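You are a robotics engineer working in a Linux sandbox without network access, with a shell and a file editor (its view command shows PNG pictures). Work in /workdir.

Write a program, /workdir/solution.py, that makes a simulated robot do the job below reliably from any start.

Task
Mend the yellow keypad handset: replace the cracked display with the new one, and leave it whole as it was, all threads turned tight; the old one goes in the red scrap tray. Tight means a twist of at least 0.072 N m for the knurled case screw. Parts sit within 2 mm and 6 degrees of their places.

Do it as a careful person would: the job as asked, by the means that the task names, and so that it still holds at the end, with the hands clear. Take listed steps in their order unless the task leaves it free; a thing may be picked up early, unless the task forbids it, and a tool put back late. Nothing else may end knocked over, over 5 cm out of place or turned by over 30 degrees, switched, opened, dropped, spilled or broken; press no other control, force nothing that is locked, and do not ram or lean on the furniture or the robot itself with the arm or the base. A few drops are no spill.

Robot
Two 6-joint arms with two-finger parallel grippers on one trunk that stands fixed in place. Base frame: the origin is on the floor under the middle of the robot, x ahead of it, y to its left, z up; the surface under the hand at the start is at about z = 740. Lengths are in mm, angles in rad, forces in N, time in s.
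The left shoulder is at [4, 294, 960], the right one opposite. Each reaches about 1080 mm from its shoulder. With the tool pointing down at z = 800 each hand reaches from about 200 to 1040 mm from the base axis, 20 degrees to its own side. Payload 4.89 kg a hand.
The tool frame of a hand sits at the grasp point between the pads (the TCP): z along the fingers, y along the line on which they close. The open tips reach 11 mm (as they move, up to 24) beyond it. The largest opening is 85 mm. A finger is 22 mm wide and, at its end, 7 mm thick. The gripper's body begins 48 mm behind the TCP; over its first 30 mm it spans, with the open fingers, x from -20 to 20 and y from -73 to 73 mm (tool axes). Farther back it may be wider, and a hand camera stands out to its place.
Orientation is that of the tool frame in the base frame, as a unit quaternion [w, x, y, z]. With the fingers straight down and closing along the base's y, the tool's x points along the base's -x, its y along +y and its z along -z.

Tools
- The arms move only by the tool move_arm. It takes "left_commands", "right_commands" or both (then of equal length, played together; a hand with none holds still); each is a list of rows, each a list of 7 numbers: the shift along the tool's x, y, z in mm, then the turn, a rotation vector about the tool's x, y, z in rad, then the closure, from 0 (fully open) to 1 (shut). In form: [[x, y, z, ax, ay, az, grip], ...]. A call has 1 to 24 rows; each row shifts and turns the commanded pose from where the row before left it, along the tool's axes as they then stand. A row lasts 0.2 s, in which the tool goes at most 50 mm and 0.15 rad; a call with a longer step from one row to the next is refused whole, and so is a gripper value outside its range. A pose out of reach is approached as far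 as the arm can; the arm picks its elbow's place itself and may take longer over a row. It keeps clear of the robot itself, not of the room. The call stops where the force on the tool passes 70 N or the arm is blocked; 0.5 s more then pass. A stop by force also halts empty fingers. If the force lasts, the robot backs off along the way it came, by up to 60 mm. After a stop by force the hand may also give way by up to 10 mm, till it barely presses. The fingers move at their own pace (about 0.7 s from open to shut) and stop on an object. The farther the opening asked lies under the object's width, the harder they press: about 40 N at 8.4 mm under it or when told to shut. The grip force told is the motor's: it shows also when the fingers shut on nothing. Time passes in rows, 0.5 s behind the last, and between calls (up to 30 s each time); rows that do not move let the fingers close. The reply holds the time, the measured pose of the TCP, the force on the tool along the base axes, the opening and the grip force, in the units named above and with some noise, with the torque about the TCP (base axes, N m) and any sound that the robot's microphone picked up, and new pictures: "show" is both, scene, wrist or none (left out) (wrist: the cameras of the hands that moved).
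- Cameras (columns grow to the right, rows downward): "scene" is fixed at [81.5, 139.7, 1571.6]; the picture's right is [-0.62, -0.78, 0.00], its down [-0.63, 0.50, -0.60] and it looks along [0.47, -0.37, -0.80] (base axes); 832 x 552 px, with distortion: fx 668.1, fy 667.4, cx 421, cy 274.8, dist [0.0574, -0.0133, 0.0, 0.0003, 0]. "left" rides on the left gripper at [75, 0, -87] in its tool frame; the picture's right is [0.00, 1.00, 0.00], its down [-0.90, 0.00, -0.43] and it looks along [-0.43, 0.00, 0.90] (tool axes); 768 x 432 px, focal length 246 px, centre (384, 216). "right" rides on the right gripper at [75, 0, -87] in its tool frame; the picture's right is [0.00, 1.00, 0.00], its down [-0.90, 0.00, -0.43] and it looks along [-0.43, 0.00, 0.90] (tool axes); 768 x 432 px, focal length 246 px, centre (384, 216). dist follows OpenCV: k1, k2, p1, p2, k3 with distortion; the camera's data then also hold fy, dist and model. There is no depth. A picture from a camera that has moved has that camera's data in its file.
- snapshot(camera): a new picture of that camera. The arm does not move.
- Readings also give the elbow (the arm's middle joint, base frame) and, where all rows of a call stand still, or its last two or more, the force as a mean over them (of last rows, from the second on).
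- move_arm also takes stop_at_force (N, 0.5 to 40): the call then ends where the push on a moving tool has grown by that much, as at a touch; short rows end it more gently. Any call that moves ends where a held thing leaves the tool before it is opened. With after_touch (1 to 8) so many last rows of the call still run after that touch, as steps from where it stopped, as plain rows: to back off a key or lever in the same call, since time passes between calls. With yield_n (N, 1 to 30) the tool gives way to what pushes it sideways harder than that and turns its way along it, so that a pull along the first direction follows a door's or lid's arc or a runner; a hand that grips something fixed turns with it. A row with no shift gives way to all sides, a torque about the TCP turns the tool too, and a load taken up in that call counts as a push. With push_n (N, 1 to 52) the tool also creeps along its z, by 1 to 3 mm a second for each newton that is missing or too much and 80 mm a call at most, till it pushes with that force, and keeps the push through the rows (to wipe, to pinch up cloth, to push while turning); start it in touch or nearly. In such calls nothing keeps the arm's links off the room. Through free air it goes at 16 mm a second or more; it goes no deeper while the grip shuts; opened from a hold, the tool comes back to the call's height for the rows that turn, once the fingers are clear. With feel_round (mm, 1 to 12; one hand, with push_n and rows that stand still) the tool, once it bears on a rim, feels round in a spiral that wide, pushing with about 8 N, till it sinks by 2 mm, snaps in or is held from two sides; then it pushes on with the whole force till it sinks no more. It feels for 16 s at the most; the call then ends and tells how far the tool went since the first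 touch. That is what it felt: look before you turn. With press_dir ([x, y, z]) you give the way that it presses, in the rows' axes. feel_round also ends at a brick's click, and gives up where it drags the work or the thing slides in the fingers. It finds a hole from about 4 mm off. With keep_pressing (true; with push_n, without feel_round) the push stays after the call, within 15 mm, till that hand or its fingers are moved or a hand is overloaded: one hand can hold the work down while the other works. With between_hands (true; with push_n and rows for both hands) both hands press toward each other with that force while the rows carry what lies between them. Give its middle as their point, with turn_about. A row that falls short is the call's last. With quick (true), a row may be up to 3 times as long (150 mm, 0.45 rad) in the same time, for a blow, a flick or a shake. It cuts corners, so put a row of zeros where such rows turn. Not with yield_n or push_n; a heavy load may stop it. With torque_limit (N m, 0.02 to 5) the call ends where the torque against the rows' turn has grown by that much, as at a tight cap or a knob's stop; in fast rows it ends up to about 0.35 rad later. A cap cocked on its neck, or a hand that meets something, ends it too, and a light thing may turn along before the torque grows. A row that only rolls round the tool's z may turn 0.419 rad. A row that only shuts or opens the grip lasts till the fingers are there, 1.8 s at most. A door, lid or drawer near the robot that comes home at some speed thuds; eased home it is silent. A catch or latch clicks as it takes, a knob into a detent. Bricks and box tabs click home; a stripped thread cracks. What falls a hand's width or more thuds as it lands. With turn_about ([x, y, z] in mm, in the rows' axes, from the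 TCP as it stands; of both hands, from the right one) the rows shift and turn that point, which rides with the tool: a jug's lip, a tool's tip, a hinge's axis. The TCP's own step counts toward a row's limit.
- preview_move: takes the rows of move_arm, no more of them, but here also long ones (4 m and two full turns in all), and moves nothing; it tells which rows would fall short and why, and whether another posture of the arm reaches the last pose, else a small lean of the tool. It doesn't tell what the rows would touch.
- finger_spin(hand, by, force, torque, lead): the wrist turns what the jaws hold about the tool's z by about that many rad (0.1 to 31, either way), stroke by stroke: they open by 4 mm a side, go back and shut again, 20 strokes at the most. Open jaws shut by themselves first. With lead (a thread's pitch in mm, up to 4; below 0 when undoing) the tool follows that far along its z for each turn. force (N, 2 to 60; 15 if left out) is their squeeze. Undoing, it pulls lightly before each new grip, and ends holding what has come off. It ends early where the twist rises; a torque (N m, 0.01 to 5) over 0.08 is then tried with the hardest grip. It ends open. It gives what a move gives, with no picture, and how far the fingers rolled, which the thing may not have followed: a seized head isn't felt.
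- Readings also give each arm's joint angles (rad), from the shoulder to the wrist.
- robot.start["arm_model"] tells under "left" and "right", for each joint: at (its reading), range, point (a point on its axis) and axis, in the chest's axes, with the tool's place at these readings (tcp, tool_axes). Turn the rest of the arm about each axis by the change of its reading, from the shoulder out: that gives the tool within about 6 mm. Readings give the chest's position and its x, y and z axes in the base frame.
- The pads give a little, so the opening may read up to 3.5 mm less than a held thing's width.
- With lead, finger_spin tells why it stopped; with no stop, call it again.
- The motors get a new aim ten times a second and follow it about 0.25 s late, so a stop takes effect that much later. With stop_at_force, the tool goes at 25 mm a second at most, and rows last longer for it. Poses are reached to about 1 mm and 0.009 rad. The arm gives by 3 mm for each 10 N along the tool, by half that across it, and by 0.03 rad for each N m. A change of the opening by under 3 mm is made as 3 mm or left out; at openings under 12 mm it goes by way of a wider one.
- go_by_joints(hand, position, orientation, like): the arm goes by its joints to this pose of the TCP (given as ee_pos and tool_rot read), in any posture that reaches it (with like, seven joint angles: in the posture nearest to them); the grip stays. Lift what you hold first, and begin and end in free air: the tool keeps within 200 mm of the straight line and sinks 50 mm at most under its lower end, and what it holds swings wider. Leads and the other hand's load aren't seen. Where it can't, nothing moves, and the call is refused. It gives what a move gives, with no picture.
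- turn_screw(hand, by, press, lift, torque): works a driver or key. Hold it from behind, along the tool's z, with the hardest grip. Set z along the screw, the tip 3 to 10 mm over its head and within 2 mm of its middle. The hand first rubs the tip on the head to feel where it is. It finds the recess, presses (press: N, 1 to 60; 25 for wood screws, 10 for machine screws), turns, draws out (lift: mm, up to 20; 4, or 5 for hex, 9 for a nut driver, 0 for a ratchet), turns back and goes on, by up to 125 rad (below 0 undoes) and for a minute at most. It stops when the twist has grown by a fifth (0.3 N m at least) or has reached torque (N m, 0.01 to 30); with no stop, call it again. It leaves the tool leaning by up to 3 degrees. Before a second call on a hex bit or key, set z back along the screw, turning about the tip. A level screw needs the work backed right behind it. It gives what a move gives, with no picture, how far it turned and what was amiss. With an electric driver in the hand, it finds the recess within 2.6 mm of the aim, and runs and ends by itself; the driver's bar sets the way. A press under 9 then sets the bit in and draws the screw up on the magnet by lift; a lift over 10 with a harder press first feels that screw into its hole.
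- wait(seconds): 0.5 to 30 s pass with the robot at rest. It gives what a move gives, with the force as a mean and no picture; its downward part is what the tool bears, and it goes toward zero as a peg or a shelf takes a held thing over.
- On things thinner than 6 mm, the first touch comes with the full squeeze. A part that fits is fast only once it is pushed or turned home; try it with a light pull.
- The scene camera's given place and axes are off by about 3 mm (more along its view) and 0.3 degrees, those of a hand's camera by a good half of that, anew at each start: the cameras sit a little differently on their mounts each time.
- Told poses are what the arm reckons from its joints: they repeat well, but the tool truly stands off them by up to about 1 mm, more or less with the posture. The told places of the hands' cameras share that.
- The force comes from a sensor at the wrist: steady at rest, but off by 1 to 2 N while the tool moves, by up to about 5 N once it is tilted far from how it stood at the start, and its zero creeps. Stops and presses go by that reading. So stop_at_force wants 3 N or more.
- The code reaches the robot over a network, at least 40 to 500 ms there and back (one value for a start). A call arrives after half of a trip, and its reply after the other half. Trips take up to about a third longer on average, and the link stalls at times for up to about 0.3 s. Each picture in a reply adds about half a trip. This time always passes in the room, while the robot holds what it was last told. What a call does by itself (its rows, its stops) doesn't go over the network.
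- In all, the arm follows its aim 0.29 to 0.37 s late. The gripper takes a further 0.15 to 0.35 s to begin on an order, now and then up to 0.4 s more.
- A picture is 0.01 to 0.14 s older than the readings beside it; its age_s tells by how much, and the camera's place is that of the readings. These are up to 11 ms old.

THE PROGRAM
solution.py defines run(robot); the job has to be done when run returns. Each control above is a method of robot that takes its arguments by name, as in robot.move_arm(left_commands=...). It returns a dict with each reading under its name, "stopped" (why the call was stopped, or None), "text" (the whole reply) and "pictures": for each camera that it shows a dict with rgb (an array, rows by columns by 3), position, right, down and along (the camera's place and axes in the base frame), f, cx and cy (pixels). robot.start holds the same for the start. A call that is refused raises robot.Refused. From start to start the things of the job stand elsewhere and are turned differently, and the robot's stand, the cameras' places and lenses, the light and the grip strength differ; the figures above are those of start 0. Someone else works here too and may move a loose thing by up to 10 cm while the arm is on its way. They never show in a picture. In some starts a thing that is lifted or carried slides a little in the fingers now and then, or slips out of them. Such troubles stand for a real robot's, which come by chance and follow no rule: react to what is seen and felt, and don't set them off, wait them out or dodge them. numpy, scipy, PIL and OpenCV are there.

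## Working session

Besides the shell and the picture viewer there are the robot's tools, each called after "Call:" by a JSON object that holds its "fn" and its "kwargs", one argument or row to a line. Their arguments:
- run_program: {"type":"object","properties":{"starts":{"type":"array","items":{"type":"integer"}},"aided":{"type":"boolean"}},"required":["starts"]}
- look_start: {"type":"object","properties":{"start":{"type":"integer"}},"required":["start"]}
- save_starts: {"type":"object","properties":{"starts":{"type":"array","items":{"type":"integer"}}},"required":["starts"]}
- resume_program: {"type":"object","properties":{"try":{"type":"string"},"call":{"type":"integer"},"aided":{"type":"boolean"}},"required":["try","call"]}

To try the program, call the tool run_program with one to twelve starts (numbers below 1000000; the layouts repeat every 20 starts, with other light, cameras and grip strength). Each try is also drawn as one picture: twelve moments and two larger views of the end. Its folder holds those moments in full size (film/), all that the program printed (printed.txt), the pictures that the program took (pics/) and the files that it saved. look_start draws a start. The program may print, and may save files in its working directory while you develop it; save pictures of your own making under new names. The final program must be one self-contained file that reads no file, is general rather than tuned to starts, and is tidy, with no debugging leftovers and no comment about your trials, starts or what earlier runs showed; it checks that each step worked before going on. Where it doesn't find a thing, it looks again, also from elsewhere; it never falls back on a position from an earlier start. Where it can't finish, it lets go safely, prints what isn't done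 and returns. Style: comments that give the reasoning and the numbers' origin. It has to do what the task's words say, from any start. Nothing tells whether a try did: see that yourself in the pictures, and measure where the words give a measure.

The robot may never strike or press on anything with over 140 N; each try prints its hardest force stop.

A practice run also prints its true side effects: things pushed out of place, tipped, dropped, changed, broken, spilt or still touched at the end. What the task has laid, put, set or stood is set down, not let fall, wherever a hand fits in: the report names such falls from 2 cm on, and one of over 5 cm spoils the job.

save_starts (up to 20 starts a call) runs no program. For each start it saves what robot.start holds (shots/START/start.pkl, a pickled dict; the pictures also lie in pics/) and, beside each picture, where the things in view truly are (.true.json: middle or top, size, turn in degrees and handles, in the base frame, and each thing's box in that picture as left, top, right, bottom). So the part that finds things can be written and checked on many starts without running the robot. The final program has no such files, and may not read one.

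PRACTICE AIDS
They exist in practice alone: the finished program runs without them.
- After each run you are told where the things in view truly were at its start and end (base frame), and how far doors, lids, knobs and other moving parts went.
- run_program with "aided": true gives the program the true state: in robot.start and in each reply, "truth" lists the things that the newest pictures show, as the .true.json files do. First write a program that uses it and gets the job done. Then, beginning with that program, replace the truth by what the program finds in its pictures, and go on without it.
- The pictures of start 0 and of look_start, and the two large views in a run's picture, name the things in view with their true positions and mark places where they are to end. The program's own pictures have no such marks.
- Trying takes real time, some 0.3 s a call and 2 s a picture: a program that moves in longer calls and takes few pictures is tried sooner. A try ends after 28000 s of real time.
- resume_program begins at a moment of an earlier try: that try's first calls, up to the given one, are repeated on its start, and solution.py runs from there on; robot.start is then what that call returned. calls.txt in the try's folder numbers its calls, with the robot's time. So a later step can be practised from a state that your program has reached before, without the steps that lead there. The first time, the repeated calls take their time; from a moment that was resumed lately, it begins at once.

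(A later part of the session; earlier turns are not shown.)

Call:
{"fn": "run_program", "kwargs": {
  "starts": [153,154,155,156,157,158,159,160,161,162,163,164]
}}

```text
start 153: the program ran to its end; ended at 560 s after 237 calls; force stops 0; side effects: none; picture: runs/074_start153/film.png
truly, at the start (base frame, mm): new display middle [485.0, -80.0, 754.0], turned -92.0 degrees; display retainer middle [635.0, -210.0, 765.0], turned -90.0 degrees; keypad middle [607.0, -210.0, 771.0], turned -90.0 degrees; earpiece capsule middle [682.0, -210.0, 769.0], turned -90.0 degrees; yellow front cover middle [635.0, -210.0, 768.0], turned -90.0 degrees; knurled case screw middle [574.0, -210.0, 774.0], turned -90.0 degrees; knurled case screw middle [696.0, -210.0, 774.0], turned -90.0 degrees; cracked display middle [655.0, -210.0, 764.0], turned -90.0 degrees; red scrap tray top [675.0, -390.0, 744.0], turned -90.0 degrees; zoom camera middle [570.0, 159.0, 754.0], turned -90.0 degrees; module bracket middle [690.0, 159.0, 754.0], turned -90.0 degrees; spares board middle [587.0, -23.0, 749.0], turned -92.0 degrees; lens ring middle [625.0, 211.0, 754.0], turned -90.0 degrees; processor shield middle [515.0, 159.0, 754.0], turned -90.0 degrees; wide camera middle [570.0, 211.0, 754.0], turned -90.0 degrees; camera bezel middle [690.0, 237.0, 754.0], turned -90.0 degrees
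truly, at the end (base frame, mm): new display middle [655.0, -210.0, 764.0], turned -90.0 degrees; display retainer middle [635.0, -210.0, 765.0], turned -91.0 degrees; keypad middle [607.0, -210.0, 771.0], turned -91.0 degrees; earpiece capsule middle [682.0, -211.0, 769.0], turned -91.0 degrees; yellow front cover middle [636.0, -210.0, 768.0], turned -90.0 degrees; knurled case screw middle [574.0, -210.0, 774.0], turned -134.0 degrees; knurled case screw middle [696.0, -210.0, 774.0], turned -140.0 degrees; cracked display middle [676.0, -390.0, 746.0], turned -90.0 degrees; red scrap tray top [675.0, -390.0, 744.0], turned -90.0 degrees; handset body middle [635.0, -210.0, 762.0], turned -90.0 degrees; screw block middle [535.0, -360.0, 746.0], turned -90.0 degrees; spares board middle [587.0, -23.0, 749.0], turned -92.0 degrees; red scrap tray middle [675.0, -390.0, 751.0], turned -90.0 degrees; speaker module middle [515.0, 315.0, 755.0], turned -90.0 degrees; repair leaflet middle [868.0, -152.0, 873.0], turned -86.0 degrees; charging port module middle [515.0, 263.0, 755.0], turned -90.0 degrees
done: find and measure the handset
done: find spares board, screw block and scrap tray
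done: take out the case screws
done: lift off cover and retainer
done: put the cracked display in the scrap tray
done: fit the new display
done: put back retainer, keypad and earpiece
done: put back the cover
lower screw: twist 0.118 N m after 32.2 rad
lower screw: head -0.1 mm against before
upper screw: twist 0.116 N m after 32.5 rad
upper screw: head -0.1 mm against before
lower screw: twist 0.105 N m after 1.0 rad
done: turn the case screws tight

start 154: the program ran to its end; ended at 531 s after 234 calls; force stops 0; side effects: none; picture: runs/074_start154/film.png
truly, at the start (base frame, mm): new display middle [611.0, -93.0, 754.0], turned -95.0 degrees; display retainer middle [735.0, -210.0, 765.0], turned -90.0 degrees; keypad middle [707.0, -210.0, 771.0], turned -90.0 degrees; yellow front cover middle [735.0, -210.0, 768.0], turned -90.0 degrees; knurled case screw middle [674.0, -210.0, 774.0], turned -90.0 degrees; knurled case screw middle [796.0, -210.0, 774.0], turned -90.0 degrees; cracked display middle [755.0, -210.0, 764.0], turned -90.0 degrees; red scrap tray top [775.0, -390.0, 744.0], turned -90.0 degrees; processor shield middle [615.0, 159.0, 754.0], turned -90.0 degrees; zoom camera middle [670.0, 159.0, 754.0], turned -90.0 degrees; spares board middle [715.0, -42.0, 749.0], turned -95.0 degrees; vibration motor middle [615.0, 211.0, 755.0], turned -90.0 degrees; wide camera middle [670.0, 211.0, 754.0], turned -90.0 degrees; screw block middle [635.0, -360.0, 746.0], turned -90.0 degrees; charging port module middle [615.0, 263.0, 755.0], turned -90.0 degrees; lens ring middle [725.0, 211.0, 754.0], turned -90.0 degrees
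truly, at the end (base frame, mm): new display middle [755.0, -210.0, 764.0], turned -90.0 degrees; display retainer middle [735.0, -210.0, 765.0], turned -90.0 degrees; keypad middle [707.0, -210.0, 771.0], turned -90.0 degrees; yellow front cover middle [735.0, -210.0, 768.0], turned -90.0 degrees; knurled case screw middle [674.0, -210.0, 774.0], turned -134.0 degrees; knurled case screw middle [796.0, -210.0, 774.0], turned -159.0 degrees; cracked display middle [775.0, -390.0, 746.0], turned -90.0 degrees; red scrap tray top [775.0, -390.0, 744.0], turned -90.0 degrees; handset body middle [735.0, -210.0, 762.0], turned -90.0 degrees; screw block middle [635.0, -360.0, 746.0], turned -90.0 degrees; spares board middle [715.0, -42.0, 749.0], turned -95.0 degrees; red scrap tray middle [775.0, -390.0, 751.0], turned -90.0 degrees; repair leaflet middle [990.0, -157.0, 873.0], turned -92.0 degrees; speaker module middle [615.0, 315.0, 755.0], turned -90.0 degrees; charging port module middle [615.0, 263.0, 755.0], turned -90.0 degrees; vibration motor middle [615.0, 211.0, 755.0], turned -90.0 degrees
done: find and measure the handset
done: find spares board, screw block and scrap tray
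done: take out the case screws
done: lift off cover and retainer
done: put the cracked display in the scrap tray
done: fit the new display
done: put back retainer, keypad and earpiece
done: put back the cover
lower screw: twist 0.111 N m after 32.2 rad
lower screw: head +0.2 mm against before
upper screw: twist 0.096 N m after 32.2 rad
upper screw: head +0.1 mm against before
lower screw: twist 0.097 N m after 1.0 rad
done: turn the case screws tight

start 155: the program ran to its end; ended at 581 s after 265 calls; force stops 0; side effects: none; picture: runs/074_start155/film.png
truly, at the start (base frame, mm): new display middle [573.0, -112.0, 754.0], turned -78.0 degrees; display retainer middle [685.0, -210.0, 765.0], turned -90.0 degrees; keypad middle [657.0, -210.0, 771.0], turned -90.0 degrees; yellow front cover middle [685.0, -210.0, 768.0], turned -90.0 degrees; knurled case screw middle [624.0, -210.0, 774.0], turned -90.0 degrees; knurled case screw middle [746.0, -210.0, 774.0], turned -90.0 degrees; cracked display middle [705.0, -210.0, 764.0], turned -90.0 degrees; red scrap tray top [725.0, -390.0, 744.0], turned -90.0 degrees; spares board middle [658.0, -32.0, 749.0], turned -78.0 degrees; processor shield middle [565.0, 159.0, 754.0], turned -90.0 degrees; zoom camera middle [620.0, 159.0, 754.0], turned -90.0 degrees; screw block middle [585.0, -360.0, 746.0], turned -90.0 degrees; vibration motor middle [565.0, 211.0, 755.0], turned -90.0 degrees; wide camera middle [620.0, 211.0, 754.0], turned -90.0 degrees; handset body middle [685.0, -210.0, 762.0], turned -90.0 degrees; module bracket middle [740.0, 159.0, 754.0], turned -90.0 degrees
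truly, at the end (base frame, mm): new display middle [705.0, -210.0, 764.0], turned -90.0 degrees; display retainer middle [685.0, -210.0, 765.0], turned -90.0 degrees; keypad middle [657.0, -210.0, 771.0], turned -90.0 degrees; yellow front cover middle [685.0, -210.0, 768.0], turned -90.0 degrees; knurled case screw middle [624.0, -210.0, 774.0], turned -145.0 degrees; knurled case screw middle [746.0, -210.0, 774.0], turned -125.0 degrees; cracked display middle [725.0, -390.0, 746.0], turned -90.0 degrees; red scrap tray top [725.0, -390.0, 744.0], turned -90.0 degrees; handset body middle [685.0, -210.0, 762.0], turned -90.0 degrees; screw block middle [586.0, -360.0, 746.0], turned -89.0 degrees; spares board middle [658.0, -32.0, 749.0], turned -78.0 degrees; red scrap tray middle [725.0, -390.0, 751.0], turned -90.0 degrees; speaker module middle [565.0, 315.0, 755.0], turned -90.0 degrees; charging port module middle [565.0, 263.0, 755.0], turned -90.0 degrees; repair leaflet middle [939.0, -210.0, 873.0], turned -90.0 degrees; vibration motor middle [565.0, 211.0, 755.0], turned -90.0 degrees
done: find and measure the handset
done: find spares board, screw block and scrap tray
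done: take out the case screws
retainer: stopped in row 10 (right hand): the held thing left the tool; the commanded pose is now the measured one
done: lift off cover and retainer
done: put the cracked display in the scrap tray
done: fit the new display
done: put back retainer, keypad and earpiece
done: put back the cover
lower screw: twist 0.098 N m after 32.2 rad
lower screw: head -0.0 mm against before
upper screw: twist 0.099 N m after 32.5 rad
upper screw: head -0.0 mm against before
lower screw: twist 0.125 N m after 1.4 rad
done: turn the case screws tight

start 156: the program ran to its end; ended at 543 s after 238 calls; force stops 0; side effects: none; picture: runs/074_start156/film.png
truly, at the start (base frame, mm): new display middle [428.0, -109.0, 754.0], turned -82.0 degrees; display retainer middle [535.0, -210.0, 765.0], turned -90.0 degrees; keypad middle [507.0, -210.0, 771.0], turned -90.0 degrees; yellow front cover middle [535.0, -210.0, 768.0], turned -90.0 degrees; knurled case screw middle [474.0, -210.0, 774.0], turned -90.0 degrees; knurled case screw middle [596.0, -210.0, 774.0], turned -90.0 degrees; cracked display middle [555.0, -210.0, 764.0], turned -90.0 degrees; red scrap tray top [575.0, -390.0, 744.0], turned -90.0 degrees; screw block middle [435.0, -360.0, 746.0], turned -90.0 degrees; spares board middle [518.0, -35.0, 749.0], turned -82.0 degrees; handset body middle [535.0, -210.0, 762.0], turned -90.0 degrees; red scrap tray middle [575.0, -390.0, 751.0], turned -90.0 degrees; module bracket middle [590.0, 159.0, 754.0], turned -90.0 degrees; repair leaflet middle [789.0, -210.0, 873.0], turned -90.0 degrees; zoom camera middle [470.0, 159.0, 754.0], turned -90.0 degrees; processor shield middle [415.0, 159.0, 754.0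], turned -90.0 degrees
truly, at the end (base frame, mm): new display middle [555.0, -210.0, 764.0], turned -90.0 degrees; display retainer middle [535.0, -210.0, 765.0], turned -90.0 degrees; keypad middle [507.0, -209.0, 771.0], turned -90.0 degrees; yellow front cover middle [535.0, -210.0, 768.0], turned -90.0 degrees; knurled case screw middle [474.0, -210.0, 774.0], turned -147.0 degrees; knurled case screw middle [596.0, -210.0, 774.0], turned -127.0 degrees; cracked display middle [575.0, -390.0, 746.0], turned -90.0 degrees; red scrap tray top [575.0, -390.0, 744.0], turned -90.0 degrees; handset body middle [535.0, -210.0, 762.0], turned -90.0 degrees; screw block middle [435.0, -360.0, 746.0], turned -90.0 degrees; spares board middle [518.0, -35.0, 749.0], turned -82.0 degrees; red scrap tray middle [575.0, -390.0, 751.0], turned -90.0 degrees; radio shield middle [470.0, 315.0, 754.0], turned -90.0 degrees; speaker module middle [415.0, 315.0, 755.0], turned -90.0 degrees; sim holder middle [470.0, 263.0, 754.0], turned -90.0 degrees; charging port module middle [415.0, 263.0, 755.0], turned -90.0 degrees
done: find and measure the handset
done: find spares board, screw block and scrap tray
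done: take out the case screws
done: lift off cover and retainer
done: put the cracked display in the scrap tray
done: fit the new display
done: put back retainer, keypad and earpiece
done: put back the cover
lower screw: twist 0.109 N m after 32.2 rad
lower screw: head -0.0 mm against before
upper screw: twist 0.113 N m after 32.2 rad
upper screw: head -0.0 mm against before
lower screw: twist 0.110 N m after 1.4 rad
done: turn the case screws tight

start 157: the program ran to its end; ended at 574 s after 248 calls; force stops 0; side effects: none; picture: runs/074_start157/film.png
truly, at the start (base frame, mm): new display middle [514.0, -107.0, 754.0], turned -78.0 degrees; display retainer middle [635.0, -210.0, 765.0], turned -90.0 degrees; keypad middle [607.0, -210.0, 771.0], turned -90.0 degrees; yellow front cover middle [635.0, -210.0, 768.0], turned -90.0 degrees; knurled case screw middle [574.0, -210.0, 774.0], turned -90.0 degrees; knurled case screw middle [696.0, -210.0, 774.0], turned -90.0 degrees; cracked display middle [655.0, -210.0, 764.0], turned -90.0 degrees; red scrap tray top [675.0, -390.0, 744.0], turned -90.0 degrees; spares board middle [599.0, -28.0, 749.0], turned -78.0 degrees; screw block middle [535.0, -360.0, 746.0], turned -90.0 degrees; zoom camera middle [570.0, 159.0, 754.0], turned -90.0 degrees; processor shield middle [515.0, 159.0, 754.0], turned -90.0 degrees; wide camera middle [570.0, 211.0, 754.0], turned -90.0 degrees; vibration motor middle [515.0, 211.0, 755.0], turned -90.0 degrees; module bracket middle [690.0, 159.0, 754.0], turned -90.0 degrees; lens ring middle [625.0, 211.0, 754.0], turned -90.0 degrees
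truly, at the end (base frame, mm): new display middle [655.0, -210.0, 764.0], turned -90.0 degrees; display retainer middle [635.0, -210.0, 765.0], turned -90.0 degrees; keypad middle [607.0, -210.0, 771.0], turned -90.0 degrees; yellow front cover middle [635.0, -210.0, 768.0], turned -90.0 degrees; knurled case screw middle [574.0, -210.0, 774.0], turned -149.0 degrees; knurled case screw middle [696.0, -210.0, 774.0], turned -148.0 degrees; cracked display middle [676.0, -390.0, 746.0], turned -90.0 degrees; red scrap tray top [675.0, -390.0, 744.0], turned -90.0 degrees; handset body middle [635.0, -210.0, 762.0], turned -90.0 degrees; screw block middle [535.0, -360.0, 746.0], turned -90.0 degrees; spares board middle [599.0, -28.0, 749.0], turned -78.0 degrees; red scrap tray middle [675.0, -390.0, 751.0], turned -90.0 degrees; speaker module middle [515.0, 315.0, 755.0], turned -90.0 degrees; charging port module middle [515.0, 263.0, 755.0], turned -90.0 degrees; vibration motor middle [515.0, 211.0, 755.0], turned -90.0 degrees; repair leaflet middle [881.0, -259.0, 873.0], turned -90.0 degrees
done: find and measure the handset
done: find spares board, screw block and scrap tray
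done: take out the case screws
done: lift off cover and retainer
done: put the cracked display in the scrap tray
done: fit the new display
done: put back retainer, keypad and earpiece
done: put back the cover
lower screw: twist 0.093 N m after 31.8 rad
lower screw: head -0.2 mm against before
upper screw: twist 0.102 N m after 31.8 rad
upper screw: head -0.3 mm against before
lower screw: twist 0.097 N m after 1.0 rad
done: turn the case screws tight

start 158: the program ran to its end; ended at 591 s after 240 calls; force stops 0; side effects: none; picture: runs/074_start158/film.png
truly, at the start (base frame, mm): new display middle [525.0, -96.0, 754.0], turned -81.0 degrees; display retainer middle [635.0, -210.0, 765.0], turned -90.0 degrees; keypad middle [607.0, -210.0, 771.0], turned -90.0 degrees; yellow front cover middle [635.0, -210.0, 768.0], turned -90.0 degrees; knurled case screw middle [574.0, -210.0, 774.0], turned -90.0 degrees; knurled case screw middle [696.0, -210.0, 774.0], turned -90.0 degrees; cracked display middle [655.0, -210.0, 764.0], turned -90.0 degrees; red scrap tray top [675.0, -390.0, 744.0], turned -90.0 degrees; spares board middle [614.0, -21.0, 749.0], turned -81.0 degrees; zoom camera middle [570.0, 159.0, 754.0], turned -90.0 degrees; processor shield middle [515.0, 159.0, 754.0], turned -90.0 degrees; screw block middle [535.0, -360.0, 746.0], turned -90.0 degrees; wide camera middle [570.0, 211.0, 754.0], turned -90.0 degrees; module bracket middle [690.0, 159.0, 754.0], turned -90.0 degrees; vibration motor middle [515.0, 211.0, 755.0], turned -90.0 degrees; lens ring middle [625.0, 211.0, 754.0], turned -90.0 degrees
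truly, at the end (base frame, mm): new display middle [655.0, -210.0, 764.0], turned -90.0 degrees; display retainer middle [635.0, -210.0, 765.0], turned -91.0 degrees; keypad middle [607.0, -209.0, 771.0], turned -91.0 degrees; yellow front cover middle [635.0, -210.0, 768.0], turned -90.0 degrees; knurled case screw middle [574.0, -210.0, 774.0], turned -144.0 degrees; knurled case screw middle [696.0, -210.0, 774.0], turned -137.0 degrees; cracked display middle [675.0, -390.0, 746.0], turned -90.0 degrees; red scrap tray top [675.0, -390.0, 744.0], turned -90.0 degrees; handset body middle [635.0, -210.0, 762.0], turned -90.0 degrees; screw block middle [535.0, -360.0, 746.0], turned -90.0 degrees; spares board middle [614.0, -21.0, 749.0], turned -81.0 degrees; red scrap tray middle [675.0, -390.0, 751.0], turned -90.0 degrees; speaker module middle [515.0, 315.0, 755.0], turned -90.0 degrees; charging port module middle [515.0, 263.0, 755.0], turned -90.0 degrees; vibration motor middle [515.0, 211.0, 755.0], turned -90.0 degrees; radio shield middle [570.0, 315.0, 754.0], turned -90.0 degrees
done: find and measure the handset
done: find spares board, screw block and scrap tray
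done: take out the case screws
done: lift off cover and retainer
done: put the cracked display in the scrap tray
done: fit the new display
done: put back retainer, keypad and earpiece
done: put back the cover
lower screw: twist 0.100 N m after 32.5 rad
lower screw: head +0.0 mm against before
upper screw: twist 0.093 N m after 32.2 rad
upper screw: head +0.0 mm against before
lower screw: twist 0.105 N m after 1.4 rad
done: turn the case screws tight

start 159: the program ran to its end; ended at 630 s after 268 calls; force stops 0; side effects: none; picture: runs/074_start159/film.png
truly, at the start (base frame, mm): new display middle [551.0, -115.0, 754.0], turned -92.0 degrees; display retainer middle [685.0, -260.0, 765.0], turned -90.0 degrees; keypad middle [657.0, -260.0, 771.0], turned -90.0 degrees; yellow front cover middle [685.0, -260.0, 768.0], turned -90.0 degrees; knurled case screw middle [624.0, -260.0, 774.0], turned -90.0 degrees; knurled case screw middle [746.0, -260.0, 774.0], turned -90.0 degrees; cracked display middle [705.0, -260.0, 764.0], turned -90.0 degrees; red scrap tray top [725.0, -440.0, 744.0], turned -90.0 degrees; screw block middle [585.0, -410.0, 746.0], turned -90.0 degrees; processor shield middle [565.0, 109.0, 754.0], turned -90.0 degrees; zoom camera middle [620.0, 109.0, 754.0], turned -90.0 degrees; spares board middle [653.0, -58.0, 749.0], turned -92.0 degrees; vibration motor middle [565.0, 161.0, 755.0], turned -90.0 degrees; wide camera middle [620.0, 161.0, 754.0], turned -90.0 degrees; charging port module middle [565.0, 213.0, 755.0], turned -90.0 degrees; lens ring middle [675.0, 161.0, 754.0], turned -90.0 degrees
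truly, at the end (base frame, mm): new display middle [705.0, -260.0, 764.0], turned -90.0 degrees; display retainer middle [685.0, -260.0, 765.0], turned -90.0 degrees; keypad middle [657.0, -260.0, 771.0], turned -90.0 degrees; yellow front cover middle [685.0, -260.0, 768.0], turned -90.0 degrees; knurled case screw middle [624.0, -260.0, 774.0], turned -128.0 degrees; knurled case screw middle [746.0, -260.0, 774.0], turned -178.0 degrees; cracked display middle [725.0, -441.0, 746.0], turned -90.0 degrees; red scrap tray top [725.0, -440.0, 744.0], turned -90.0 degrees; handset body middle [685.0, -260.0, 762.0], turned -90.0 degrees; screw block middle [585.0, -410.0, 746.0], turned -90.0 degrees; red scrap tray middle [725.0, -440.0, 751.0], turned -90.0 degrees; spares board middle [653.0, -58.0, 749.0], turned -92.0 degrees; speaker module middle [565.0, 265.0, 755.0], turned -90.0 degrees; repair leaflet middle [938.0, -221.0, 873.0], turned -93.0 degrees; charging port module middle [565.0, 213.0, 755.0], turned -90.0 degrees; radio shield middle [620.0, 265.0, 754.0], turned -90.0 degrees
done: find and measure the handset
done: find spares board, screw block and scrap tray
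done: take out the case screws
done: lift off cover and retainer
cracked display: stopped in row 9 (right hand): the held thing left the tool; the commanded pose is now the measured one
done: put the cracked display in the scrap tray
done: fit the new display
done: put back retainer, keypad and earpiece
done: put back the cover
lower screw: twist 0.106 N m after 33.2 rad
lower screw: head +0.1 mm against before
upper screw: twist 0.111 N m after 32.2 rad
upper screw: head +0.3 mm against before
lower screw: twist 0.093 N m after 1.0 rad
done: turn the case screws tight

start 160: the program ran to its end; ended at 530 s after 241 calls; force stops 0; side effects: none; picture: runs/074_start160/film.png
truly, at the start (base frame, mm): new display middle [428.0, -62.0, 754.0], turned -87.0 degrees; display retainer middle [535.0, -210.0, 765.0], turned -90.0 degrees; keypad middle [507.0, -210.0, 771.0], turned -90.0 degrees; yellow front cover middle [535.0, -210.0, 768.0], turned -90.0 degrees; knurled case screw middle [474.0, -210.0, 774.0], turned -90.0 degrees; knurled case screw middle [596.0, -210.0, 774.0], turned -90.0 degrees; cracked display middle [555.0, -210.0, 764.0], turned -90.0 degrees; red scrap tray top [575.0, -390.0, 744.0], turned -90.0 degrees; screw block middle [435.0, -360.0, 746.0], turned -90.0 degrees; spares board middle [524.0, 3.0, 749.0], turned -87.0 degrees; red scrap tray middle [575.0, -390.0, 751.0], turned -90.0 degrees; handset body middle [535.0, -210.0, 762.0], turned -90.0 degrees; module bracket middle [590.0, 159.0, 754.0], turned -90.0 degrees; zoom camera middle [470.0, 159.0, 754.0], turned -90.0 degrees; lens ring middle [525.0, 211.0, 754.0], turned -90.0 degrees; processor shield middle [415.0, 159.0, 754.0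], turned -90.0 degrees
truly, at the end (base frame, mm): new display middle [555.0, -210.0, 764.0], turned -90.0 degrees; display retainer middle [535.0, -210.0, 765.0], turned -90.0 degrees; keypad middle [508.0, -210.0, 771.0], turned -90.0 degrees; yellow front cover middle [535.0, -210.0, 768.0], turned -90.0 degrees; knurled case screw middle [474.0, -210.0, 774.0], turned -149.0 degrees; knurled case screw middle [596.0, -210.0, 774.0], turned -143.0 degrees; cracked display middle [576.0, -390.0, 746.0], turned -91.0 degrees; red scrap tray top [575.0, -390.0, 744.0], turned -90.0 degrees; handset body middle [535.0, -210.0, 762.0], turned -90.0 degrees; screw block middle [435.0, -360.0, 746.0], turned -90.0 degrees; red scrap tray middle [575.0, -390.0, 751.0], turned -90.0 degrees; spares board middle [524.0, 3.0, 749.0], turned -87.0 degrees; radio shield middle [470.0, 315.0, 754.0], turned -90.0 degrees; speaker module middle [415.0, 315.0, 755.0], turned -90.0 degrees; sim holder middle [470.0, 263.0, 754.0], turned -90.0 degrees; charging port module middle [415.0, 263.0, 755.0], turned -90.0 degrees
done: find and measure the handset
done: find spares board, screw block and scrap tray
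done: take out the case screws
done: lift off cover and retainer
done: put the cracked display in the scrap tray
done: fit the new display
done: put back retainer, keypad and earpiece
done: put back the cover
lower screw: twist 0.116 N m after 32.2 rad
lower screw: head +0.0 mm against before
upper screw: twist 0.109 N m after 32.2 rad
upper screw: head +0.0 mm against before
lower screw: twist 0.113 N m after 1.0 rad
done: turn the case screws tight

start 161: the program ran to its end; ended at 570 s after 248 calls; force stops 0; side effects: none; picture: runs/074_start161/film.png
truly, at the start (base frame, mm): new display middle [600.0, -132.0, 754.0], turned -94.0 degrees; display retainer middle [735.0, -260.0, 765.0], turned -90.0 degrees; keypad middle [707.0, -260.0, 771.0], turned -90.0 degrees; yellow front cover middle [735.0, -260.0, 768.0], turned -90.0 degrees; knurled case screw middle [674.0, -260.0, 774.0], turned -90.0 degrees; knurled case screw middle [796.0, -260.0, 774.0], turned -90.0 degrees; cracked display middle [755.0, -260.0, 764.0], turned -90.0 degrees; red scrap tray top [775.0, -440.0, 744.0], turned -90.0 degrees; screw block middle [635.0, -410.0, 746.0], turned -90.0 degrees; processor shield middle [615.0, 109.0, 754.0], turned -90.0 degrees; zoom camera middle [670.0, 109.0, 754.0], turned -90.0 degrees; spares board middle [704.0, -79.0, 749.0], turned -94.0 degrees; vibration motor middle [615.0, 161.0, 755.0], turned -90.0 degrees; red scrap tray middle [775.0, -440.0, 751.0], turned -90.0 degrees; wide camera middle [670.0, 161.0, 754.0], turned -90.0 degrees; handset body middle [735.0, -260.0, 762.0], turned -90.0 degrees
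truly, at the end (base frame, mm): new display middle [755.0, -260.0, 764.0], turned -90.0 degrees; display retainer middle [735.0, -260.0, 765.0], turned -90.0 degrees; keypad middle [707.0, -260.0, 771.0], turned -90.0 degrees; yellow front cover middle [735.0, -260.0, 768.0], turned -90.0 degrees; knurled case screw middle [674.0, -260.0, 774.0], turned -131.0 degrees; knurled case screw middle [796.0, -260.0, 774.0], turned -129.0 degrees; cracked display middle [774.0, -440.0, 746.0], turned -90.0 degrees; red scrap tray top [775.0, -440.0, 744.0], turned -90.0 degrees; handset body middle [735.0, -260.0, 762.0], turned -90.0 degrees; screw block middle [635.0, -410.0, 746.0], turned -90.0 degrees; spares board middle [704.0, -79.0, 749.0], turned -94.0 degrees; red scrap tray middle [775.0, -440.0, 751.0], turned -90.0 degrees; repair leaflet middle [972.0, -263.0, 873.0], turned -91.0 degrees; speaker module middle [615.0, 265.0, 755.0], turned -90.0 degrees; charging port module middle [615.0, 213.0, 755.0], turned -90.0 degrees; vibration motor middle [615.0, 161.0, 755.0], turned -90.0 degrees
done: find and measure the handset
done: find spares board, screw block and scrap tray
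done: take out the case screws
done: lift off cover and retainer
done: put the cracked display in the scrap tray
done: fit the new display
done: put back retainer, keypad and earpiece
done: put back the cover
lower screw: twist 0.112 N m after 32.5 rad
lower screw: head -0.0 mm against before
upper screw: twist 0.100 N m after 32.2 rad
upper screw: head -0.1 mm against before
lower screw: twist 0.115 N m after 1.0 rad
done: turn the case screws tight

start 162: the program ran to its end; ended at 534 s after 246 calls; force stops 0; side effects: none; picture: runs/074_start162/film.png
truly, at the start (base frame, mm): new display middle [560.0, -123.0, 754.0], turned -88.0 degrees; display retainer middle [685.0, -260.0, 765.0], turned -90.0 degrees; keypad middle [657.0, -260.0, 771.0], turned -90.0 degrees; yellow front cover middle [685.0, -260.0, 768.0], turned -90.0 degrees; knurled case screw middle [624.0, -260.0, 774.0], turned -90.0 degrees; knurled case screw middle [746.0, -260.0, 774.0], turned -90.0 degrees; cracked display middle [705.0, -260.0, 764.0], turned -90.0 degrees; red scrap tray top [725.0, -440.0, 744.0], turned -90.0 degrees; screw block middle [585.0, -410.0, 746.0], turned -90.0 degrees; processor shield middle [565.0, 109.0, 754.0], turned -90.0 degrees; zoom camera middle [620.0, 109.0, 754.0], turned -90.0 degrees; vibration motor middle [565.0, 161.0, 755.0], turned -90.0 degrees; wide camera middle [620.0, 161.0, 754.0], turned -90.0 degrees; charging port module middle [565.0, 213.0, 755.0], turned -90.0 degrees; lens ring middle [675.0, 161.0, 754.0], turned -90.0 degrees; sim holder middle [620.0, 213.0, 754.0], turned -90.0 degrees
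truly, at the end (base frame, mm): new display middle [705.0, -260.0, 764.0], turned -90.0 degrees; display retainer middle [685.0, -260.0, 765.0], turned -90.0 degrees; keypad middle [657.0, -260.0, 771.0], turned -90.0 degrees; yellow front cover middle [685.0, -260.0, 768.0], turned -90.0 degrees; knurled case screw middle [624.0, -260.0, 774.0], turned -127.0 degrees; knurled case screw middle [746.0, -260.0, 774.0], turned -126.0 degrees; cracked display middle [725.0, -440.0, 746.0], turned -90.0 degrees; red scrap tray top [725.0, -440.0, 744.0], turned -90.0 degrees; handset body middle [685.0, -260.0, 762.0], turned -90.0 degrees; screw block middle [585.0, -410.0, 746.0], turned -90.0 degrees; red scrap tray middle [725.0, -440.0, 751.0], turned -90.0 degrees; spares board middle [658.0, -59.0, 749.0], turned -88.0 degrees; speaker module middle [565.0, 265.0, 755.0], turned -90.0 degrees; repair leaflet middle [939.0, -292.0, 873.0], turned -87.0 degrees; charging port module middle [565.0, 213.0, 755.0], turned -90.0 degrees; radio shield middle [620.0, 265.0, 754.0], turned -90.0 degrees
done: find and measure the handset
done: find spares board, screw block and scrap tray
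done: take out the case screws
done: lift off cover and retainer
done: put the cracked display in the scrap tray
done: fit the new display
done: put back retainer, keypad and earpiece
done: put back the cover
lower screw: twist 0.093 N m after 32.2 rad
lower screw: head -0.0 mm against before
upper screw: twist 0.106 N m after 32.2 rad
upper screw: head -0.1 mm against before
lower screw: twist 0.098 N m after 1.0 rad
done: turn the case screws tight

start 163: the program ran to its end; ended at 622 s after 281 calls; force stops 0; side effects: none; picture: runs/074_start163/film.png
truly, at the start (base frame, mm): new display middle [506.0, -93.0, 754.0], turned -80.0 degrees; display retainer middle [635.0, -210.0, 765.0], turned -90.0 degrees; keypad middle [607.0, -210.0, 771.0], turned -90.0 degrees; yellow front cover middle [635.0, -210.0, 768.0], turned -90.0 degrees; knurled case screw middle [574.0, -210.0, 774.0], turned -90.0 degrees; knurled case screw middle [696.0, -210.0, 774.0], turned -90.0 degrees; cracked display middle [655.0, -210.0, 764.0], turned -90.0 degrees; red scrap tray top [675.0, -390.0, 744.0], turned -90.0 degrees; spares board middle [593.0, -16.0, 749.0], turned -80.0 degrees; zoom camera middle [570.0, 159.0, 754.0], turned -90.0 degrees; processor shield middle [515.0, 159.0, 754.0], turned -90.0 degrees; screw block middle [535.0, -360.0, 746.0], turned -90.0 degrees; module bracket middle [690.0, 159.0, 754.0], turned -90.0 degrees; wide camera middle [570.0, 211.0, 754.0], turned -90.0 degrees; vibration motor middle [515.0, 211.0, 755.0], turned -90.0 degrees; lens ring middle [625.0, 211.0, 754.0], turned -90.0 degrees
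truly, at the end (base frame, mm): new display middle [655.0, -210.0, 764.0], turned -90.0 degrees; display retainer middle [635.0, -210.0, 765.0], turned -90.0 degrees; keypad middle [607.0, -210.0, 771.0], turned -90.0 degrees; yellow front cover middle [635.0, -210.0, 768.0], turned -90.0 degrees; knurled case screw middle [574.0, -210.0, 774.0], turned -167.0 degrees; knurled case screw middle [696.0, -210.0, 774.0], turned -142.0 degrees; cracked display middle [676.0, -391.0, 746.0], turned -90.0 degrees; red scrap tray top [675.0, -390.0, 744.0], turned -90.0 degrees; handset body middle [635.0, -210.0, 762.0], turned -90.0 degrees; screw block middle [535.0, -360.0, 746.0], turned -90.0 degrees; spares board middle [593.0, -16.0, 749.0], turned -80.0 degrees; red scrap tray middle [675.0, -390.0, 751.0], turned -90.0 degrees; speaker module middle [515.0, 315.0, 755.0], turned -90.0 degrees; charging port module middle [515.0, 263.0, 755.0], turned -90.0 degrees; vibration motor middle [515.0, 211.0, 755.0], turned -90.0 degrees; radio shield middle [570.0, 315.0, 754.0], turned -90.0 degrees
done: find and measure the handset
done: find spares board, screw block and scrap tray
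done: take out the case screws
done: lift off cover and retainer
cracked display: stopped in row 10 (right hand): the held thing left the tool; the commanded pose is now the measured one
done: put the cracked display in the scrap tray
done: fit the new display
done: put back retainer, keypad and earpiece
done: put back the cover
lower screw: twist 0.133 N m after 32.2 rad
lower screw: head -0.0 mm against before
upper screw: twist 0.112 N m after 32.2 rad
upper screw: head -0.1 mm against before
lower screw: twist 0.110 N m after 1.0 rad
done: turn the case screws tight

start 164: the program ran to its end; ended at 530 s after 244 calls; force stops 0; side effects: none; picture: runs/074_start164/film.png
truly, at the start (base frame, mm): new display middle [496.0, -48.0, 754.0], turned -97.0 degrees; display retainer middle [635.0, -210.0, 765.0], turned -90.0 degrees; keypad middle [607.0, -210.0, 771.0], turned -90.0 degrees; yellow front cover middle [635.0, -210.0, 768.0], turned -90.0 degrees; knurled case screw middle [574.0, -210.0, 774.0], turned -90.0 degrees; knurled case screw middle [696.0, -210.0, 774.0], turned -90.0 degrees; cracked display middle [655.0, -210.0, 764.0], turned -90.0 degrees; red scrap tray top [675.0, -390.0, 744.0], turned -90.0 degrees; spares board middle [603.0, -1.0, 749.0], turned -97.0 degrees; module bracket middle [690.0, 159.0, 754.0], turned -90.0 degrees; zoom camera middle [570.0, 159.0, 754.0], turned -90.0 degrees; lens ring middle [625.0, 211.0, 754.0], turned -90.0 degrees; processor shield middle [515.0, 159.0, 754.0], turned -90.0 degrees; wide camera middle [570.0, 211.0, 754.0], turned -90.0 degrees; camera bezel middle [690.0, 237.0, 754.0], turned -90.0 degrees; module parts board middle [610.0, 237.0, 748.0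], turned -90.0 degrees
truly, at the end (base frame, mm): new display middle [655.0, -210.0, 764.0], turned -91.0 degrees; display retainer middle [635.0, -210.0, 765.0], turned -90.0 degrees; keypad middle [607.0, -210.0, 771.0], turned -90.0 degrees; yellow front cover middle [635.0, -210.0, 768.0], turned -90.0 degrees; knurled case screw middle [574.0, -210.0, 774.0], turned -144.0 degrees; knurled case screw middle [696.0, -210.0, 774.0], turned -142.0 degrees; cracked display middle [675.0, -391.0, 746.0], turned -90.0 degrees; red scrap tray top [675.0, -390.0, 744.0], turned -90.0 degrees; handset body middle [635.0, -210.0, 762.0], turned -90.0 degrees; screw block middle [536.0, -360.0, 746.0], turned -91.0 degrees; red scrap tray middle [675.0, -390.0, 751.0], turned -90.0 degrees; spares board middle [603.0, -1.0, 749.0], turned -97.0 degrees; speaker module middle [515.0, 315.0, 755.0], turned -90.0 degrees; charging port module middle [515.0, 263.0, 755.0], turned -90.0 degrees; vibration motor middle [515.0, 211.0, 755.0], turned -90.0 degrees; repair leaflet middle [884.0, -159.0, 873.0], turned -87.0 degrees
done: find and measure the handset
done: find spares board, screw block and scrap tray
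done: take out the case screws
done: lift off cover and retainer
done: put the cracked display in the scrap tray
done: fit the new display
done: put back retainer, keypad and earpiece
done: put back the cover
lower screw: twist 0.096 N m after 32.2 rad
lower screw: head -0.2 mm against before
upper screw: twist 0.099 N m after 32.2 rad
upper screw: head -0.7 mm against before
lower screw: twist 0.120 N m after 1.4 rad
done: turn the case screws tight
```

```bash
cd /workdir && cat dev/mont.py && ls runs/074_start164 runs/074_start164/film runs/074_start164/pics | head -60
```

```text
"""python dev/mont.py run_folder first last [cols] [x0 x1 y0 y1] -> /tmp/m.png"""
import glob,cv2,numpy as np,sys
d,a,b=sys.argv[1],int(sys.argv[2]),int(sys.argv[3]); cols=int(sys.argv[4]) if len(sys.argv)>4 else 7
x0,x1,y0,y1=map(int,sys.argv[5:9]) if len(sys.argv)>8 else (260,510,80,300)
ims=[]
for f in sorted(glob.glob(f'/workdir/runs/{d}/pics/*_right.png')):
    n=int(f.split('/')[-1][:3])
    if a<=n<=b:
        im=cv2.imread(f)[y0:y1,x0:x1].copy(); cv2.putText(im,str(n),(5,20),0,0.7,(0,255,0),2); ims.append(im)
print(len(ims))
while len(ims)%cols: ims.append(0*ims[0])
cv2.imwrite('/tmp/m.png',np.vstack([np.hstack(ims[i:i+cols]) for i in range(0,len(ims),cols)]))
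runs/074_start164:
calls.txt
film
film.png
pics
printed.txt
solution.py

runs/074_start164/film:
00_0s.png
01_21s.png
02_50s.png
03_85s.png
04_109s.png
05_143s.png
06_181s.png
07_224s.png
08_280s.png
09_352s.png
10_439s.png
11_530s.png

runs/074_start164/pics:
000_left.json
000_left.png
000_right.json
000_right.png
000_scene.json
000_scene.png
004_right.json
004_right.png
007_right.json
007_right.png
009_right.json
009_right.png
011_right.json
011_right.png
018_right.json
018_right.png
022_right.json
022_right.png
044_right.json
044_right.png
054_right.json
054_right.png
057_right.json
057_right.png
078_right.json
078_right.png
088_right.json
088_right.png
090_right.json
090_right.png
097_right.json
097_right.png
103_right.json
103_right.png
105_right.json
105_right.png
111_right.json
```

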